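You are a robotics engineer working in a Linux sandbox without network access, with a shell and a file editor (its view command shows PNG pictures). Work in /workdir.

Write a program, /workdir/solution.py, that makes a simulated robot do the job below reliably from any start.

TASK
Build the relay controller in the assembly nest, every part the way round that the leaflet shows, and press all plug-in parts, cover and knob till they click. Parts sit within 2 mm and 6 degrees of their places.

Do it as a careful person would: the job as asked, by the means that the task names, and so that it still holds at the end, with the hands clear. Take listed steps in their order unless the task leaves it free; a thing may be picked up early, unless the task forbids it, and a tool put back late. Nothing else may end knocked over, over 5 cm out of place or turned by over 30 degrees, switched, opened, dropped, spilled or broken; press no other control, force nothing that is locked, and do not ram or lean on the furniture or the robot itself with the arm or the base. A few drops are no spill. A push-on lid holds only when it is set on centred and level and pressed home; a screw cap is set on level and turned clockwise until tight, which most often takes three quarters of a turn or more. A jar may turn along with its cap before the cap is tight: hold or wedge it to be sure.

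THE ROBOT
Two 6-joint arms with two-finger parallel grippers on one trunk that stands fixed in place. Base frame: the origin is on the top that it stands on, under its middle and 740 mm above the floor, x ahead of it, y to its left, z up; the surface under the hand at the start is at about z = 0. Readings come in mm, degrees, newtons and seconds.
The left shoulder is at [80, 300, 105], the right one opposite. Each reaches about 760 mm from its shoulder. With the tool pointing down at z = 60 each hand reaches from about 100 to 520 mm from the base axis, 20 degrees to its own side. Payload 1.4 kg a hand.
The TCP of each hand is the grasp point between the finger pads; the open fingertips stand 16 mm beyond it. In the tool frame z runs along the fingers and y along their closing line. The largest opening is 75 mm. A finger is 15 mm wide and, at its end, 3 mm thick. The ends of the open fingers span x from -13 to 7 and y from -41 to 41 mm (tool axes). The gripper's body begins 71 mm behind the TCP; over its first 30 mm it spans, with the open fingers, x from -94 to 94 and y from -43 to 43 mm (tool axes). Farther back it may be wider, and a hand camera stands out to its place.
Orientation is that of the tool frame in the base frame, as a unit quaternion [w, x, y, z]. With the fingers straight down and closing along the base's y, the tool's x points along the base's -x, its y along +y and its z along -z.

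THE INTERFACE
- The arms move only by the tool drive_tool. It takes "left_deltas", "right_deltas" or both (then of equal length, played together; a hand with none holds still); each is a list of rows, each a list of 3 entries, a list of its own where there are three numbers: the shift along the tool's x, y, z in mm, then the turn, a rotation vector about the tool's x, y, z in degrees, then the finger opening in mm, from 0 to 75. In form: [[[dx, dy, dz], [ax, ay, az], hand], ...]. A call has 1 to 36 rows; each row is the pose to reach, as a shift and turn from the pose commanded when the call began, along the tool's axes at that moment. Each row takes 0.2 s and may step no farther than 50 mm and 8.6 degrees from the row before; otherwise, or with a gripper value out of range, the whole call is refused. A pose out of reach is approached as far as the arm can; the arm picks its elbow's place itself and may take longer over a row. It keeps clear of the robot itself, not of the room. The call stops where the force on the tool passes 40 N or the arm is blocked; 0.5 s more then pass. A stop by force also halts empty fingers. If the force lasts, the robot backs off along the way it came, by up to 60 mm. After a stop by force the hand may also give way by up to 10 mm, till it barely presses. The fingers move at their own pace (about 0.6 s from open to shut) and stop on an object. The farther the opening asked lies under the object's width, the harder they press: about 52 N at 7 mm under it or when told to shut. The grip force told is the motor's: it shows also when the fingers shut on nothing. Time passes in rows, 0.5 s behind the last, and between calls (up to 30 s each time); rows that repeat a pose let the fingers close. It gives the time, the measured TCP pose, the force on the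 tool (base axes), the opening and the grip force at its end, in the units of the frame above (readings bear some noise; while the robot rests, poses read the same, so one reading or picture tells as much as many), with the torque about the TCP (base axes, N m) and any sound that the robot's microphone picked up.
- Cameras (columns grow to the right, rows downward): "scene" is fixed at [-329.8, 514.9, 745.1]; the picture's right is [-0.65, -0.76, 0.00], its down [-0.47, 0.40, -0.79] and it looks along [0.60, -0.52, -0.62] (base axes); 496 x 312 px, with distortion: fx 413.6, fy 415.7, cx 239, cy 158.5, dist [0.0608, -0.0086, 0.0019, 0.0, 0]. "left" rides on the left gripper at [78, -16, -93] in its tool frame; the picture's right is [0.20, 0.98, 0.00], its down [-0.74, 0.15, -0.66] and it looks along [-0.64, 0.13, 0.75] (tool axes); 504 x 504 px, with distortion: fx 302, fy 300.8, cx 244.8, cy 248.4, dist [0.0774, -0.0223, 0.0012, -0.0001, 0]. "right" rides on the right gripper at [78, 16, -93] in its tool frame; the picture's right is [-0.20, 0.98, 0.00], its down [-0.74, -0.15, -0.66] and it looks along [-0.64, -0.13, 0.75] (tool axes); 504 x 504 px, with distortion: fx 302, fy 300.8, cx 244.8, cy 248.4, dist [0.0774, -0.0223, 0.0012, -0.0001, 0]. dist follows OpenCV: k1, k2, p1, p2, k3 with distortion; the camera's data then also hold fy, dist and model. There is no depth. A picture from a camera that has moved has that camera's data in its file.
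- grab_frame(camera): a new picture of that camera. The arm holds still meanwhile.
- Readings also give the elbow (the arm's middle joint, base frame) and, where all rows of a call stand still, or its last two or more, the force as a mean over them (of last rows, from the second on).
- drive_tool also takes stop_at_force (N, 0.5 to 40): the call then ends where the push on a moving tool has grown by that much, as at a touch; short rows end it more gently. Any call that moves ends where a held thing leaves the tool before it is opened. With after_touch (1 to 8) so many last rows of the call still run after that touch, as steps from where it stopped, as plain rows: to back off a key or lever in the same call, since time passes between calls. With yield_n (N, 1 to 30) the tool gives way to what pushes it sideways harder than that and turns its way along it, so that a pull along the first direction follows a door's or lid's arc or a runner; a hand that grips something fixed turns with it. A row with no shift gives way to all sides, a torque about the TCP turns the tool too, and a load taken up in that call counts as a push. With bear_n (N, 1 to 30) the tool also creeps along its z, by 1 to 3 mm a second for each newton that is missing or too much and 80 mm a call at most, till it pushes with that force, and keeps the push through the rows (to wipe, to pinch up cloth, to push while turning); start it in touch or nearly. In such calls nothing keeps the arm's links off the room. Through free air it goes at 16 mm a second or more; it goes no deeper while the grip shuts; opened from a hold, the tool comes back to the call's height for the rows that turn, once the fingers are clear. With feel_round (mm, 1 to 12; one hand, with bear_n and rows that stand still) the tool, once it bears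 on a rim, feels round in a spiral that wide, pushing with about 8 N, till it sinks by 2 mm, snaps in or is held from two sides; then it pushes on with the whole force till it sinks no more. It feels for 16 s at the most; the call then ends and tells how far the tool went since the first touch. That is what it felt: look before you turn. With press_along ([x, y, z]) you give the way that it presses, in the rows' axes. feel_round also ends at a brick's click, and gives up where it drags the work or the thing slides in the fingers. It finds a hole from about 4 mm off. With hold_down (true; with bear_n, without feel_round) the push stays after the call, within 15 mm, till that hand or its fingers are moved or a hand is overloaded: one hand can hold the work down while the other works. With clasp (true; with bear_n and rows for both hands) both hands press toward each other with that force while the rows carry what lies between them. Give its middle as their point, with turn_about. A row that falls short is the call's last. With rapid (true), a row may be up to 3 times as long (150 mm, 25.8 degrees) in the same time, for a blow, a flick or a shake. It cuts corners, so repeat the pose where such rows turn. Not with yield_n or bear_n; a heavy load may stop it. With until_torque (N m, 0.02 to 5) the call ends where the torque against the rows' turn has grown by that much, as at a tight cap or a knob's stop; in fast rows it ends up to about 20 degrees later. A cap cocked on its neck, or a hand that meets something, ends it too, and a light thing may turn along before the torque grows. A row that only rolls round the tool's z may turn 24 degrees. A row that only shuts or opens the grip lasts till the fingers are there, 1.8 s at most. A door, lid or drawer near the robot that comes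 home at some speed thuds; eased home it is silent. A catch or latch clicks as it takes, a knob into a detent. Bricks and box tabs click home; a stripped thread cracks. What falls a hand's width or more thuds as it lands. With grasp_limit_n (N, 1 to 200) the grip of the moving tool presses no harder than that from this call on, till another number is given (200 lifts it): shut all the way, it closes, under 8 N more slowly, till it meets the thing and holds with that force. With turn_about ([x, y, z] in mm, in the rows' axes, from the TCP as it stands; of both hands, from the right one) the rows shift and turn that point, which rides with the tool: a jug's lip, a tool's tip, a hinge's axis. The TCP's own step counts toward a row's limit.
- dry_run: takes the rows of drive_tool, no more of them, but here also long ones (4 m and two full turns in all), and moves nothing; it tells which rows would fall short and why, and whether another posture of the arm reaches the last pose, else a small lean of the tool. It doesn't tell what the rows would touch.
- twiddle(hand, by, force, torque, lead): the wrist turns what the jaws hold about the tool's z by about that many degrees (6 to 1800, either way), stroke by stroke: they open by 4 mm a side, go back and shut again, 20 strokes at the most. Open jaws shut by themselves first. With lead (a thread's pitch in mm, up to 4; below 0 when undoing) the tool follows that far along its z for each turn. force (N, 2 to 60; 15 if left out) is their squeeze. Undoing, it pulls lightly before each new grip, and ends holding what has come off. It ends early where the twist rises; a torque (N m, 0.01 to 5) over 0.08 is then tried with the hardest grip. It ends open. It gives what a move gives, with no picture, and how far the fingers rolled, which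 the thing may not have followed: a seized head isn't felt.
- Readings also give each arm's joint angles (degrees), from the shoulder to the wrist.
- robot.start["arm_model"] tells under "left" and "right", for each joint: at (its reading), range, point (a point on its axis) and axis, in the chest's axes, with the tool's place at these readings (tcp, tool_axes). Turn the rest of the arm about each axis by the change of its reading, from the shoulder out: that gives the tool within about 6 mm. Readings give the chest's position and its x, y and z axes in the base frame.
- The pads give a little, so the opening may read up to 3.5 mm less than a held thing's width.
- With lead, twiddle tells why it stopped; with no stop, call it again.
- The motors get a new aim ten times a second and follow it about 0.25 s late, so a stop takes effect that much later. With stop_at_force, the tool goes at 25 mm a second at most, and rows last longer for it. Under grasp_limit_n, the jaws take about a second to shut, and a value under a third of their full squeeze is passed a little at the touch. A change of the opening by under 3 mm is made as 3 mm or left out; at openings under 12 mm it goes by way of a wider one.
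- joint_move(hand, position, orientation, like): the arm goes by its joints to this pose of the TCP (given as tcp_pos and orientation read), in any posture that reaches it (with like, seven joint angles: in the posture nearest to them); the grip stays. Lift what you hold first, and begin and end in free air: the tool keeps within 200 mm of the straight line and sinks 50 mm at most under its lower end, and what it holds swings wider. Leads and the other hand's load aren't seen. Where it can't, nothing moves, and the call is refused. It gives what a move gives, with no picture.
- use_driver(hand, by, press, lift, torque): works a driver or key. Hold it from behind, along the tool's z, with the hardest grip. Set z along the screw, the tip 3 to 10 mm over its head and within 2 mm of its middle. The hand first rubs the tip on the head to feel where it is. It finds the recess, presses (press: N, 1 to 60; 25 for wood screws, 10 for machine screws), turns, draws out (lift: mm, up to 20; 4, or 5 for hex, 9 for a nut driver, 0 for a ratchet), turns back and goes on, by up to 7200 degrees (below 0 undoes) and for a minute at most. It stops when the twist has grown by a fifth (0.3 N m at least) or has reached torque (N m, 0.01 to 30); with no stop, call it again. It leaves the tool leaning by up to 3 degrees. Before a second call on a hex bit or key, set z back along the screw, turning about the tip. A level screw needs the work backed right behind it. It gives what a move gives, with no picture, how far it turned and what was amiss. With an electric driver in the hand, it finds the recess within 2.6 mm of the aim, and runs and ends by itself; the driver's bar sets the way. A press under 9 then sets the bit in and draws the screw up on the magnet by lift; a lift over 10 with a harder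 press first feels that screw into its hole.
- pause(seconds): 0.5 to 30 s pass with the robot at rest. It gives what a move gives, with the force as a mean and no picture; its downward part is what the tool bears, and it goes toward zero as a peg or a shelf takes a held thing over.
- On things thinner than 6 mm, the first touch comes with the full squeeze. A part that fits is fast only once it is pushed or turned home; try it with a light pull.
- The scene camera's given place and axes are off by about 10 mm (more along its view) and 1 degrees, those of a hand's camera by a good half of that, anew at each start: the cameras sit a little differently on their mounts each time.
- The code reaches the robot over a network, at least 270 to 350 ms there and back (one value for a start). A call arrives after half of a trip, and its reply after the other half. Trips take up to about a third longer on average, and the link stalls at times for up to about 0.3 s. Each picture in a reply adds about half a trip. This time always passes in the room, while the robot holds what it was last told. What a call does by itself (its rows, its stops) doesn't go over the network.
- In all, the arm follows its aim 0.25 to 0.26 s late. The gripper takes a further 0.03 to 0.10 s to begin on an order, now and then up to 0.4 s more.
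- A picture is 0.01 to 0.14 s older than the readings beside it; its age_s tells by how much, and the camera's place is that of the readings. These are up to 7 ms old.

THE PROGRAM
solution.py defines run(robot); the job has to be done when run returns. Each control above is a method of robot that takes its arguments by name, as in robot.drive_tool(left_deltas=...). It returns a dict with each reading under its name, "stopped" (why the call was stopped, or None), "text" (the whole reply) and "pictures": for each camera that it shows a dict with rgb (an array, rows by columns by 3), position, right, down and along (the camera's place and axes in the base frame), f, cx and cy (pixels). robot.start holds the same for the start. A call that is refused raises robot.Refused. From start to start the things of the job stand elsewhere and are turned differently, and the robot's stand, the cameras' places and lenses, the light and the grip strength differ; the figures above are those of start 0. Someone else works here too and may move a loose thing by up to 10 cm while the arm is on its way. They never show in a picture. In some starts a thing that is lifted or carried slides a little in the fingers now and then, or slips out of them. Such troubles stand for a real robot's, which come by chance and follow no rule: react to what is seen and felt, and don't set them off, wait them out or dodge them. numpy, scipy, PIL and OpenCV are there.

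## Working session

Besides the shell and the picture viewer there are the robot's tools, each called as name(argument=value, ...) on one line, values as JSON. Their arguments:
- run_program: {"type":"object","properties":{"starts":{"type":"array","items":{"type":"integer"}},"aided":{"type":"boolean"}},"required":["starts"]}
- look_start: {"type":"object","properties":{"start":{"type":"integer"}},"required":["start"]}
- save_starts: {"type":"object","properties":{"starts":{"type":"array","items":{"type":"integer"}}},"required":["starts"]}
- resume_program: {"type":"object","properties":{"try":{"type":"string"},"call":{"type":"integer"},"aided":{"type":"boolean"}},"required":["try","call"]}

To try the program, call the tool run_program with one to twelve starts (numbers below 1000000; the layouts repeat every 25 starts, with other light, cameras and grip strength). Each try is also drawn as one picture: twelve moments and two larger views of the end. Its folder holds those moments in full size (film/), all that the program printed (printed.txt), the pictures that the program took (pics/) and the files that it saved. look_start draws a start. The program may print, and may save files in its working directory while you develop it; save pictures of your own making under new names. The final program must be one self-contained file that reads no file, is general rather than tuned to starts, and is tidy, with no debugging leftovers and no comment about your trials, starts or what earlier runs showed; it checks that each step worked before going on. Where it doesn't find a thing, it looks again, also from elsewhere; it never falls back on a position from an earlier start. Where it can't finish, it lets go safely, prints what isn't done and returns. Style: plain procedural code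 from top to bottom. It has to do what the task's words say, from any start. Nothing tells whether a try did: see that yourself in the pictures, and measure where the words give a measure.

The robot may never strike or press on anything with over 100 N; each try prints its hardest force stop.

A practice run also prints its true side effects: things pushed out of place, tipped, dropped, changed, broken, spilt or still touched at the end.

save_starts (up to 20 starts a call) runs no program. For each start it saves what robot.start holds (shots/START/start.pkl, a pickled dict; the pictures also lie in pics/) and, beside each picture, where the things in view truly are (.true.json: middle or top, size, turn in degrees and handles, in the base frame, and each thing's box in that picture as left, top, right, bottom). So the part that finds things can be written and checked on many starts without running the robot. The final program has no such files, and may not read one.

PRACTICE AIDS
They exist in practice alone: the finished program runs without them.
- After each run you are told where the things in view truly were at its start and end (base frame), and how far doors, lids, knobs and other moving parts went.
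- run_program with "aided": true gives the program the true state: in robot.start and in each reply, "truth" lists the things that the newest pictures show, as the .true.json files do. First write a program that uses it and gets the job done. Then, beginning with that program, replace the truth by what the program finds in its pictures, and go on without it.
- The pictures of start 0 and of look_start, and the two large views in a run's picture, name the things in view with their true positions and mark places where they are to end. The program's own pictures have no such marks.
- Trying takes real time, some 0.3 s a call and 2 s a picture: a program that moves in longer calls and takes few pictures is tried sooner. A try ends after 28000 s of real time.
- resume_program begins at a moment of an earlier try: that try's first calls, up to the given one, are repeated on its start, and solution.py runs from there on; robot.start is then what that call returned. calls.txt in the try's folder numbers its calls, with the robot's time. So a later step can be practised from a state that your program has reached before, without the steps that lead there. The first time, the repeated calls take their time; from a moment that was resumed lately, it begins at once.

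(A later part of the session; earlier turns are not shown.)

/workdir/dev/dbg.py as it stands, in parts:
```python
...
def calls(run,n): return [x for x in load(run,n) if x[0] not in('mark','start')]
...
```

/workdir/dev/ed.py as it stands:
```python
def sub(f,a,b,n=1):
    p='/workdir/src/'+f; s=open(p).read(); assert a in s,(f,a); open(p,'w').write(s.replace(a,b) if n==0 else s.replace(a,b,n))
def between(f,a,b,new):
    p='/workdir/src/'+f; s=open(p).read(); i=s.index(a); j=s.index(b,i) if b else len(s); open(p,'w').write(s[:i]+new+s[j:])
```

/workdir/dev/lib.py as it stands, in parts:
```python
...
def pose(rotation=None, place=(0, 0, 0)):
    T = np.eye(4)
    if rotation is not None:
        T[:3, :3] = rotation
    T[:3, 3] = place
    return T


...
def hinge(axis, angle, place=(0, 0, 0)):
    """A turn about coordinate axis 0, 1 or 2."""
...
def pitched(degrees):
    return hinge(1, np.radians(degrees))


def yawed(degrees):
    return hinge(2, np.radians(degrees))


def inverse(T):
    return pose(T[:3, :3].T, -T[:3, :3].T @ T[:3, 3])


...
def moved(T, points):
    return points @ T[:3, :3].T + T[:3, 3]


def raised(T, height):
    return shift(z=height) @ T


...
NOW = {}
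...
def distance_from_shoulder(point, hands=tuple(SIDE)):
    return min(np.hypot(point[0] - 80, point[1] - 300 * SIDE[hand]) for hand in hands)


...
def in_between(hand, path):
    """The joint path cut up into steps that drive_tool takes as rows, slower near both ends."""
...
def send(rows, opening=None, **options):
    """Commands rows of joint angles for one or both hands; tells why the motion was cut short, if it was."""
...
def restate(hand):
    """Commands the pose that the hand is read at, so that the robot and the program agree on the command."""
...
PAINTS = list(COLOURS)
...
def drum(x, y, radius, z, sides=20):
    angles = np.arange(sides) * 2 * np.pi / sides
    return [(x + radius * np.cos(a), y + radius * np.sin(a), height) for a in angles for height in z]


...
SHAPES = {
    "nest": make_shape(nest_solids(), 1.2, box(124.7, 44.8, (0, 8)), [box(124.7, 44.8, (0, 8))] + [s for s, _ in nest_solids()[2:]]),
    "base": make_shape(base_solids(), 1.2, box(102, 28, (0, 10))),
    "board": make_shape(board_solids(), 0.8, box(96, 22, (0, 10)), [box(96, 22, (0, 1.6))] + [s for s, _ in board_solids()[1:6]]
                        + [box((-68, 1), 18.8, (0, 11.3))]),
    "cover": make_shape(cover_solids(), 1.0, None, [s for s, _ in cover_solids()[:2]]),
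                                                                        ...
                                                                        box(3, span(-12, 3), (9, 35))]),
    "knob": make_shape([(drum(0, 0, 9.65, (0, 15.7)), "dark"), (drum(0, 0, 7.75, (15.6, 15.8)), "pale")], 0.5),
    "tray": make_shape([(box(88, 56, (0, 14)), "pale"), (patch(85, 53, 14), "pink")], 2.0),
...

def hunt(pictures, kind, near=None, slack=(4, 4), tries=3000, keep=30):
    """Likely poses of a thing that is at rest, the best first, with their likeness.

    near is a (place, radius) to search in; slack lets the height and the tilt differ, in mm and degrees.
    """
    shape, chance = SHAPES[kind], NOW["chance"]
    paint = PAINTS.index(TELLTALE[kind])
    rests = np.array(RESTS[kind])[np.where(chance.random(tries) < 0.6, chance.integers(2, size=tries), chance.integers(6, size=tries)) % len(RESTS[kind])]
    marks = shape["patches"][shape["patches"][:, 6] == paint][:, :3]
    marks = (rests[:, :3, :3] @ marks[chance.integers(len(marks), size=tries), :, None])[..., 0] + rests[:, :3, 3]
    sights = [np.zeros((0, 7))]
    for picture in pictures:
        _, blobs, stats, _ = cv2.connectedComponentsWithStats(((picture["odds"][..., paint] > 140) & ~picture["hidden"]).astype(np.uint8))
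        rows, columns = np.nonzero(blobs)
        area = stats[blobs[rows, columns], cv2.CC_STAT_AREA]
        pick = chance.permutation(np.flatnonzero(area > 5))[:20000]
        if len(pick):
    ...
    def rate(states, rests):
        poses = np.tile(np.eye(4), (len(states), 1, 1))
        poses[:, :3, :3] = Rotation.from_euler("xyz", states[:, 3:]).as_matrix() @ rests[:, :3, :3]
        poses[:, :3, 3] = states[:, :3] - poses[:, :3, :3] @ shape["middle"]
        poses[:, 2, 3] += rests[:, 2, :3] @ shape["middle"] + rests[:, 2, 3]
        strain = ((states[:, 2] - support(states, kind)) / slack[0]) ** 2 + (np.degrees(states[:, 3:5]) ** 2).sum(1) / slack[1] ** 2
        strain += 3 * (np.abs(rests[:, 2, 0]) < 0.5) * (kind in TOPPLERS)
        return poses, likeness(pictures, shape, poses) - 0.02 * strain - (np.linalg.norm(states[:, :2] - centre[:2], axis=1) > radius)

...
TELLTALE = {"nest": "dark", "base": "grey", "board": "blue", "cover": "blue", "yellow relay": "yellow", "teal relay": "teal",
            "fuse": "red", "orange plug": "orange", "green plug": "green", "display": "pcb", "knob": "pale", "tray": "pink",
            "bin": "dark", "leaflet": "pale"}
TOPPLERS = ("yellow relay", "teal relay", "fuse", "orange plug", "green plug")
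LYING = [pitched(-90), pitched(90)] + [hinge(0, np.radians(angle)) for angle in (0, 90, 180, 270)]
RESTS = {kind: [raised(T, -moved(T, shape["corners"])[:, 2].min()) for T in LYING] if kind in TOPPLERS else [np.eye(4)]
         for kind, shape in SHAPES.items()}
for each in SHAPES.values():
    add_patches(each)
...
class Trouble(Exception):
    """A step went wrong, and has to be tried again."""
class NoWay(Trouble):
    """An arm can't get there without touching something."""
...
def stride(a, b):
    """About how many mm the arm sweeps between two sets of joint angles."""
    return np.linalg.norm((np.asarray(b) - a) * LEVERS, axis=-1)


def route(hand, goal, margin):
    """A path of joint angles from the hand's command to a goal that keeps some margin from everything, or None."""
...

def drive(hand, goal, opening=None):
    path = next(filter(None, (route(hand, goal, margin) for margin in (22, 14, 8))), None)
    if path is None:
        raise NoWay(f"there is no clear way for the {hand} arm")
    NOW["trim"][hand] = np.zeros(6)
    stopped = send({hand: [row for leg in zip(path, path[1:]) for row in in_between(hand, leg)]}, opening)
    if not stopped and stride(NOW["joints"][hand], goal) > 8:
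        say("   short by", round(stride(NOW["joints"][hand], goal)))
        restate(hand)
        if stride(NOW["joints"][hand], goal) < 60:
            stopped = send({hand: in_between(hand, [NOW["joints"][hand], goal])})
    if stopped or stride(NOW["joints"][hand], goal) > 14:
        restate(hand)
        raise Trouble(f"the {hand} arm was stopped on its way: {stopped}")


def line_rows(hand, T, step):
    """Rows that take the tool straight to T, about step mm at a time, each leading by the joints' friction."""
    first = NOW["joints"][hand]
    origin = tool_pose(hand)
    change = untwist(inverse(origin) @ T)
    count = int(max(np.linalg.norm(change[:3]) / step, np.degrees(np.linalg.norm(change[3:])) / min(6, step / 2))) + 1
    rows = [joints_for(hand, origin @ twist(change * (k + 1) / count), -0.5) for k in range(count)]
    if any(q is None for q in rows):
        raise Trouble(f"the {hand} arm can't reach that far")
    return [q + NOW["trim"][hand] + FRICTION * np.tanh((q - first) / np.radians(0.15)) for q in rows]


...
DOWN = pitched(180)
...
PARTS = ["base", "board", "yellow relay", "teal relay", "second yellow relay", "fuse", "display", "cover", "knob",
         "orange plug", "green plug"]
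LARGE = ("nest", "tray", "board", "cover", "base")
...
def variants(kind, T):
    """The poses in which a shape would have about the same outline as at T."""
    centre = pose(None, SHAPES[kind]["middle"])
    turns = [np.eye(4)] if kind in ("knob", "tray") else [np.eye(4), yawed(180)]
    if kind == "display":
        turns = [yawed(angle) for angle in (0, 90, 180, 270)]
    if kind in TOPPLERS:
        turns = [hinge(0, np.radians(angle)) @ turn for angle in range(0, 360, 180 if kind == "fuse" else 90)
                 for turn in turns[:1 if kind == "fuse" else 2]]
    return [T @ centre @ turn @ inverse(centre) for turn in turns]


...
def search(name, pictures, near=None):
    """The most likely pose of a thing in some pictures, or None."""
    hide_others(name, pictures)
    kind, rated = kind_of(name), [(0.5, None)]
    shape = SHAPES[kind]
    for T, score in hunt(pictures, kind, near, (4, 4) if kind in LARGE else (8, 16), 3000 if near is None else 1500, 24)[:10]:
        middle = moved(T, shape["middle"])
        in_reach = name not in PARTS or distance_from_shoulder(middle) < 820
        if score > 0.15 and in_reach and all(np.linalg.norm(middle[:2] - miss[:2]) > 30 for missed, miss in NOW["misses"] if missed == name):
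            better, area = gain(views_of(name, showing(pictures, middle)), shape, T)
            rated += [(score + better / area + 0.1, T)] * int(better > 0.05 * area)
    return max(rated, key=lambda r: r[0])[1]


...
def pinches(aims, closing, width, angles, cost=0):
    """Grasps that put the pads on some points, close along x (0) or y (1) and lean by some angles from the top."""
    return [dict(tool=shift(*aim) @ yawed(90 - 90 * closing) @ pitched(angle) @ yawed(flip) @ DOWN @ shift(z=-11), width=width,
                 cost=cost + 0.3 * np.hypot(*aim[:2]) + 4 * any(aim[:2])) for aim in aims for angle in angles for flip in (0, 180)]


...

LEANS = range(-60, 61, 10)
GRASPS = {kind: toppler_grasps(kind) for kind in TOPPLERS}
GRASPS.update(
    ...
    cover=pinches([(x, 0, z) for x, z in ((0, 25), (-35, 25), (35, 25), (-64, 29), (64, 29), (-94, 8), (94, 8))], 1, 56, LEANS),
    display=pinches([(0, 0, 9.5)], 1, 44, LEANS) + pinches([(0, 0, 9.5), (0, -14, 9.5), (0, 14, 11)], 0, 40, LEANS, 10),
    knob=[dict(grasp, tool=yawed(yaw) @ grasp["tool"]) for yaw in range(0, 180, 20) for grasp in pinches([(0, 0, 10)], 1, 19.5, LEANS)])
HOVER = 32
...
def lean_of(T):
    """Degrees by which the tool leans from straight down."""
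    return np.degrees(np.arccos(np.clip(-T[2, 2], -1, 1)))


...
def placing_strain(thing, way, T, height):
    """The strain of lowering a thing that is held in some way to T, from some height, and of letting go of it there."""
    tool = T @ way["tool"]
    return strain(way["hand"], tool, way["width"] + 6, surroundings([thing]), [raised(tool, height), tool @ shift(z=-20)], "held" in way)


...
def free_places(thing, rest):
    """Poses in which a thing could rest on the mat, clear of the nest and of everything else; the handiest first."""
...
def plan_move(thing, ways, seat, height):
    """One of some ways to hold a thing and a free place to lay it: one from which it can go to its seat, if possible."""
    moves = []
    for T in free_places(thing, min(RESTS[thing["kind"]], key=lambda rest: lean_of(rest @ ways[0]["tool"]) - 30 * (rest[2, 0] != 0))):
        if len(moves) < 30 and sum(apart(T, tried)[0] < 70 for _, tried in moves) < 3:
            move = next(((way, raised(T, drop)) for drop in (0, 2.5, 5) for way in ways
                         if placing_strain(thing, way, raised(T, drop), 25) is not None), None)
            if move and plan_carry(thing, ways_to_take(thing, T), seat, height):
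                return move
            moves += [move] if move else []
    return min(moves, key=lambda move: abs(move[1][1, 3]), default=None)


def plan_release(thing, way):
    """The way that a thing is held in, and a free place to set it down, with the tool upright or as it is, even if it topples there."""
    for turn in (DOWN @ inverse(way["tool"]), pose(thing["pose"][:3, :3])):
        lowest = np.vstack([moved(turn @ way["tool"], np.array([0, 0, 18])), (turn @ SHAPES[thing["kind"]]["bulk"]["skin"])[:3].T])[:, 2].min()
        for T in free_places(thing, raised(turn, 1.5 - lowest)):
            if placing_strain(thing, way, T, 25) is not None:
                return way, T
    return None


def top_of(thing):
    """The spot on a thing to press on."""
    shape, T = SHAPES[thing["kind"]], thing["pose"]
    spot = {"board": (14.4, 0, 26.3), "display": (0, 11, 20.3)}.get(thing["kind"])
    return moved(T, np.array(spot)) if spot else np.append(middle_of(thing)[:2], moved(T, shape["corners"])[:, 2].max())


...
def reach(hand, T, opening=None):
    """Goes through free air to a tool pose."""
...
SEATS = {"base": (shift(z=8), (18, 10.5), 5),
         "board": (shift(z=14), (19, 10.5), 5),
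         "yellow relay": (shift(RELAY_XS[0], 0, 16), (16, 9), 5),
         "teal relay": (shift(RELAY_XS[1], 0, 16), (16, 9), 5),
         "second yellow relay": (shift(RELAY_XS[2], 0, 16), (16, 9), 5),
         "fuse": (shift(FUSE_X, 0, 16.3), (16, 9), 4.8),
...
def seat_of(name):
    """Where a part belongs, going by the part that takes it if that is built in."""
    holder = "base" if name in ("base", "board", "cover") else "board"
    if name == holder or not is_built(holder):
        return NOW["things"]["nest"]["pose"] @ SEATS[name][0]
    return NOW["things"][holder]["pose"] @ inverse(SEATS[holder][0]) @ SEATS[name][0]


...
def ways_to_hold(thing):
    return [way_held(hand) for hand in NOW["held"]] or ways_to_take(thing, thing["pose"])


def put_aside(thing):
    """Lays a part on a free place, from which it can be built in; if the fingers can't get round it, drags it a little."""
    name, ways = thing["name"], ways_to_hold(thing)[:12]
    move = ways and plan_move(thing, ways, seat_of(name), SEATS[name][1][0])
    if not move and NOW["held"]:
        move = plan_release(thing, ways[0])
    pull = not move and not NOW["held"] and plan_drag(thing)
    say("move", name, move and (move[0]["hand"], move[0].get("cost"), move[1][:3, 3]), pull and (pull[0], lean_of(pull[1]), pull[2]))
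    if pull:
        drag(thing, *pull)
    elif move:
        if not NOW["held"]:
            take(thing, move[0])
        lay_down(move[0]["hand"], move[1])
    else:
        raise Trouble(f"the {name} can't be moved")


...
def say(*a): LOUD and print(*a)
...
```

```bash
cd /workdir/dev; python - <<'E'
from dbg import *
import re,glob,gc,collections
for d in sorted(glob.glob('../runs/02[456]_start*')):
    run,n=int(d[8:11]),int(d.split('start')[1])
    if run==24 and n not in (403,413,423,410): continue
    L=calls(run,n)
    for i,(m,k,r) in enumerate(L):
        if isinstance(r,str): print(run,n,i+1,'REFUSED',m,r[:150]); continue
        t=re.findall(r'(left|right) hand out of reach[^\n]*\((row[^\n]*)',r.get('text',''))
        if t and not (run==26 and i>148):
            h=t[0][0]; print(run,n,i+1,h,len(k.get(h+'_deltas',[])),t[0][1][:130],np.round(r[h+'_joint angles']),r[h+'_tcp_pos'])
    del L; gc.collect()
E
```

```text
24 413 52 right 3 row 2: the arm would meet the robot's body; short by 7.0 mm and 0.0 degrees) [83. 34.  0. 78. 62. 89. 98.] [69.2, 146.3, 43.4]
24 413 68 right 3 row 2: the arm would meet the robot's body; short by 9.0 mm and 0.0 degrees) [83. 34.  0. 78. 62. 89. 98.] [68.8, 146.6, 46.2]
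24 413 86 right 3 row 2: the arm would meet the robot's body; short by 10.0 mm and 0.0 degrees) [83. 35.  0. 78. 63. 89. 98.] [68.2, 146.6, 46.8]
24 413 102 right 3 row 2: the arm would meet the robot's body; short by 7.0 mm and 0.0 degrees) [83. 35.  0. 78. 63. 89. 98.] [69.5, 146.1, 44.5]
24 413 118 right 3 row 2: the arm would meet the robot's body; short by 10.0 mm and 0.0 degrees) [83. 35.  0. 78. 63. 89. 98.] [69.4, 147.2, 47.5]
24 413 136 right 4 row 2: the arm would meet the robot's body; short by 7.0 mm and 0.0 degrees) [83. 34.  0. 77. 64. 89. 98.] [68.8, 146.9, 50.0]
24 413 151 right 3 row 1: the arm would meet the robot's body; short by 4.0 mm and 0.0 degrees) [83. 35.  0. 77. 64. 89. 98.] [68.6, 146.7, 48.1]
25 506 277 right 25 row 7: the arm would meet the other arm; short by 38.0 mm and 7.0 degrees) [ 70. -23.   0. 116.  44. 111.   3.] [214.1, -48.9, 198.2]
25 514 464 left 2 row 2: the arm would meet the robot's body; short by 4.0 mm and 0.0 degrees) [-40. -60.   0. 164.  22.  70. -17.] [248.3, 399.1, 60.1]
26 509 145 left 21 row 15: the arm would meet the robot's body; short by 8.0 mm and 3.0 degrees) [123.  -4.   0. 108.  72.  83. -44.] [-65.3, 93.2, 122.3]
26 509 148 left 16 row 1: the arm would meet the robot's body; short by 11.0 mm and 0.0 degrees) [123.  -4.   0. 108.  72.  83. -44.] [-65.1, 93.7, 122.7]
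```

```bash
cd /workdir/dev; cp lib.py /tmp/lib_old.py; python - <<'E'
from ed import *
f='40_vision.py'
sub(f,'''    shape, chance = SHAPES[kind], NOW["chance"]
    paint = PAINTS.index(TELLTALE[kind])
    rests = np.array(RESTS[kind])[np.where(chance.random(tries) < 0.6, chance.integers(2, size=tries), chance.integers(6, size=tries)) % len(RESTS[kind])]
''','''    shape, chance, usual = SHAPES[kind], NOW["chance"], 2 if kind in TOPPLERS else 1
    paint = PAINTS.index(telltale or TELLTALE[kind])
    odd = chance.random(tries) < 0.4
    rests = np.array(RESTS[kind])[np.where(odd, chance.integers(len(RESTS[kind]), size=tries), chance.integers(usual, size=tries))]
''')
sub(f,'''def hunt(pictures, kind, near=None, slack=(4, 4), tries=3000, keep=30):''','''def hunt(pictures, kind, near=None, slack=(4, 4), tries=3000, keep=30, telltale=None):''')
sub(f,'''    near is a (place, radius) to search in; slack lets the height and the tilt differ, in mm and degrees.
''','''    near is a (place, radius) to search in; slack lets the height and the tilt differ, in mm and degrees.
    The search starts from the patches of a telltale paint.
''')
sub(f,'''        strain += 3 * (np.abs(rests[:, 2, 0]) < 0.5) * (kind in TOPPLERS)
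''','''        strain += 3 * (np.abs(rests[:, 2, 0]) < 0.5) if kind in TOPPLERS else 6 * (rests[:, 2, 2] < 0.5)
''')
sub(f,'''LYING = [pitched(-90), pitched(90)] + [hinge(0, np.radians(angle)) for angle in (0, 90, 180, 270)]
RESTS = {kind: [raised(T, -moved(T, shape["corners"])[:, 2].min()) for T in LYING] if kind in TOPPLERS else [np.eye(4)]
         for kind, shape in SHAPES.items()}
''','''
# The poses in which each kind of thing can rest on the mat, the usual ones first. The topplers can't stand on their pins.
FACES = [hinge(0, np.radians(angle)) for angle in (0, 90, 180, 270)] + [pitched(-90), pitched(90)]
RESTS = {kind: [raised(T, -moved(T, shape["corners"])[:, 2].min())
                for T in (FACES[::-1] if kind in TOPPLERS else FACES if kind in ("knob", "display") else FACES[:1])]
         for kind, shape in SHAPES.items()}
''')
f='30_shapes.py'
sub(f,'''(drum(0, 0, 7.75, (15.6, 15.8)), "pale")], 0.5),''','''(drum(0, 0, 7.75, (15.6, 15.8)), "pale")], 0.5, None,
                       [drum(0, 0, 10, (0, 15.8), 10)]),''')
f='70_finding.py'
sub(f,'''    turns = [np.eye(4)] if kind in ("knob", "tray") else [np.eye(4), yawed(180)]
    if kind == "display":
        turns = [yawed(angle) for angle in (0, 90, 180, 270)]
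''','''    turns = {"tray": [np.eye(4)], "knob": FACES, "display": [yawed(angle) for angle in (0, 90, 180, 270)]}.get(kind, [np.eye(4), yawed(180)])
''')
sub(f,'''    for T, score in hunt(pictures, kind, near, (4, 4) if kind in LARGE else (8, 16), 3000 if near is None else 1500, 24)[:10]:
        middle = moved(T, shape["middle"])
        in_reach = name not in PARTS or distance_from_shoulder(middle) < 820
''','''    likely = hunt(pictures, kind, near, (4, 4) if kind in LARGE else (8, 16), 3000 if near is None else 1500, 24)[:10]
    if kind == "knob" and (near or NOW["doubt"]):
        likely += hunt(pictures, kind, near, (8, 16), 1500, 24, "dark")[:5]
    for T, score in likely:
        middle = moved(T, shape["middle"])
        in_reach = name not in PARTS or distance_from_shoulder(middle) < 820 and middle[0] > -50
''')
f='80_planning.py'
sub(f,'''    display=pinches([(0, 0, 9.5)], 1, 44, LEANS) + pinches([(0, 0, 9.5), (0, -14, 9.5), (0, 14, 11)], 0, 40, LEANS, 10),
    knob=[dict(grasp, tool=yawed(yaw) @ grasp["tool"]) for yaw in range(0, 180, 20) for grasp in pinches([(0, 0, 10)], 1, 19.5, LEANS)])''',
'''    display=pinches([(0, 0, 9.5)], 1, 44, ROUND) + pinches([(0, 0, 9.5), (0, -14, 9.5), (0, 14, 11)], 0, 40, ROUND, 10),
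    knob=[dict(grasp, tool=yawed(yaw) @ grasp["tool"]) for yaw in range(0, 180, 20) for grasp in pinches([(0, 0, 10)], 1, 19.5, ROUND)])''')
sub(f,'LEANS = range(-60, 61, 10)\n','LEANS, ROUND = range(-60, 61, 10), range(0, 360, 10)\n')
sub(f,'''    moves = []
    for T in free_places(thing, min(RESTS[thing["kind"]], key=lambda rest: lean_of(rest @ ways[0]["tool"]) - 30 * (rest[2, 0] != 0))):
''','''    moves, rests = [], RESTS[thing["kind"]][:6 if thing["kind"] in TOPPLERS else 1]
    for T in free_places(thing, min(rests, key=lambda rest: lean_of(rest @ ways[0]["tool"]) - 30 * abs(rest[2, 0]))):
''')
between(f,'def plan_release(thing, way):','def top_of','''def plan_release(thing, way):
    """The way that a thing is held in, and a free place to set it down on an edge, as near upright as it can be if it can stand."""
    turns = [pitched(lean) @ DOWN @ inverse(way["tool"]) for lean in (0, -34, 34, -42, 42)] + [pose(thing["pose"][:3, :3])]
    for turn in sorted(turns, key=lambda turn: -turn[2, 2] * (thing["kind"] not in TOPPLERS)):
        lowest = np.vstack([moved(turn @ way["tool"], np.array([0, 0, 18])), (turn @ SHAPES[thing["kind"]]["bulk"]["skin"])[:3].T])[:, 2].min()
        for T in free_places(thing, raised(turn, 1.5 - lowest)):
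            if placing_strain(thing, way, T, 25) is not None:
                return way, T
    return None


''')
f='90_job.py'
sub(f,'''    name, ways = thing["name"], ways_to_hold(thing)[:12]
    move = ways and plan_move(thing, ways, seat_of(name), SEATS[name][1][0])
    if not move and NOW["held"]:
        move = plan_release(thing, ways[0])
''','''    name, ways = thing["name"], ways_to_hold(thing)
    tipped = thing["kind"] not in TOPPLERS and thing["pose"][2, 2] < 0.6
    move = ways and plan_move(thing, ways[:12], seat_of(name), SEATS[name][1][0])
    if ways and not move and (NOW["held"] or tipped):
        move = plan_release(thing, min(ways, key=lambda way: lean_of(way["tool"]) + way["cost"] / 4))
''')
f='60_motion.py'
between(f,'def drive(hand, goal','def line_rows','''def drive(hand, goal, opening=None):
    """Goes to some joint angles; goes back if the robot finds the way too near to its own body."""
    path = next(filter(None, (route(hand, goal, margin) for margin in (22, 14, 8))), None)
    if path is None:
        raise NoWay(f"there is no clear way for the {hand} arm")
    NOW["trim"][hand] = np.zeros(6)
    rows = [row for leg in zip(path, path[1:]) for row in in_between(hand, leg)]
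    stopped = send({hand: rows}, opening)
    if not stopped and stride(NOW["joints"][hand], goal) > 8:
        say("   short by", round(stride(NOW["joints"][hand], goal)))
        restate(hand)
        if stride(NOW["joints"][hand], goal) < 60:
            stopped = send({hand: in_between(hand, [NOW["joints"][hand], goal])})
    if stopped:
        raise Trouble(f"the {hand} arm was stopped on its way: {stopped}")
    if stride(NOW["joints"][hand], goal) > 14:
        restate(hand)
        send({hand: [path[0], *rows[:stride(NOW["joints"][hand], rows).argmin()]][::-1]})
        restate(hand)
        raise NoWay(f"the {hand} arm doesn't get through")


''')
E
cat ed.py; cd ..; ./build.sh; grep -n "LYING\|RESTS" src/*.py; grep -n -A6 "^def drive" src/60_motion.py | head -20; grep -c "^def line_rows" src/60_motion.py; grep -c "^def top_of" src/80_planning.py
```

```text
def sub(f,a,b,n=1):
    p='/workdir/src/'+f; s=open(p).read(); assert a in s,(f,a); open(p,'w').write(s.replace(a,b) if n==0 else s.replace(a,b,n))
def between(f,a,b,new):
    p='/workdir/src/'+f; s=open(p).read(); i=s.index(a); j=s.index(b,i) if b else len(s); open(p,'w').write(s[:i]+new+s[j:])
src/40_vision.py:351:    rests = np.array(RESTS[kind])[np.where(odd, chance.integers(len(RESTS[kind]), size=tries), chance.integers(usual, size=tries))]
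src/40_vision.py:411:RESTS = {kind: [raised(T, -moved(T, shape["corners"])[:, 2].min())
src/70_finding.py:23:    rest = max(RESTS[kind], key=lambda rest: rest[2, :3] @ T[2, :3])
src/80_planning.py:158:    moves, rests = [], RESTS[thing["kind"]][:6 if thing["kind"] in TOPPLERS else 1]
src/85_handling.py:71:        record(thing["name"], sunk(thing, T if T[2, 2] > 0.9 else shift(*T[:3, 3]) @ RESTS[thing["kind"]][0]))
82:def drive(hand, goal, opening=None):
83-    """Goes to some joint angles; goes back if the robot finds the way too near to its own body."""
84-    path = next(filter(None, (route(hand, goal, margin) for margin in (22, 14, 8))), None)
85-    if path is None:
86-        raise NoWay(f"there is no clear way for the {hand} arm")
87-    NOW["trim"][hand] = np.zeros(6)
88-    rows = [row for leg in zip(path, path[1:]) for row in in_between(hand, leg)]
1
1
```

```bash
cd /workdir; ls; wc -l src/*.py
```

```text
build.sh
dev
exp
pics
runs
shots
solution.py
src
src_ctx5
src_ctx6
src_r20
src_r21
src_r22
src_r24
src_r25
start0
v
    92 src/10_geometry.py
   187 src/20_arms.py
   196 src/30_shapes.py
    83 src/35_bulk.py
   419 src/40_vision.py
    84 src/50_calibration.py
   217 src/60_motion.py
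   310 src/70_finding.py
   232 src/80_planning.py
   171 src/85_handling.py
   330 src/90_job.py
  2321 total
```

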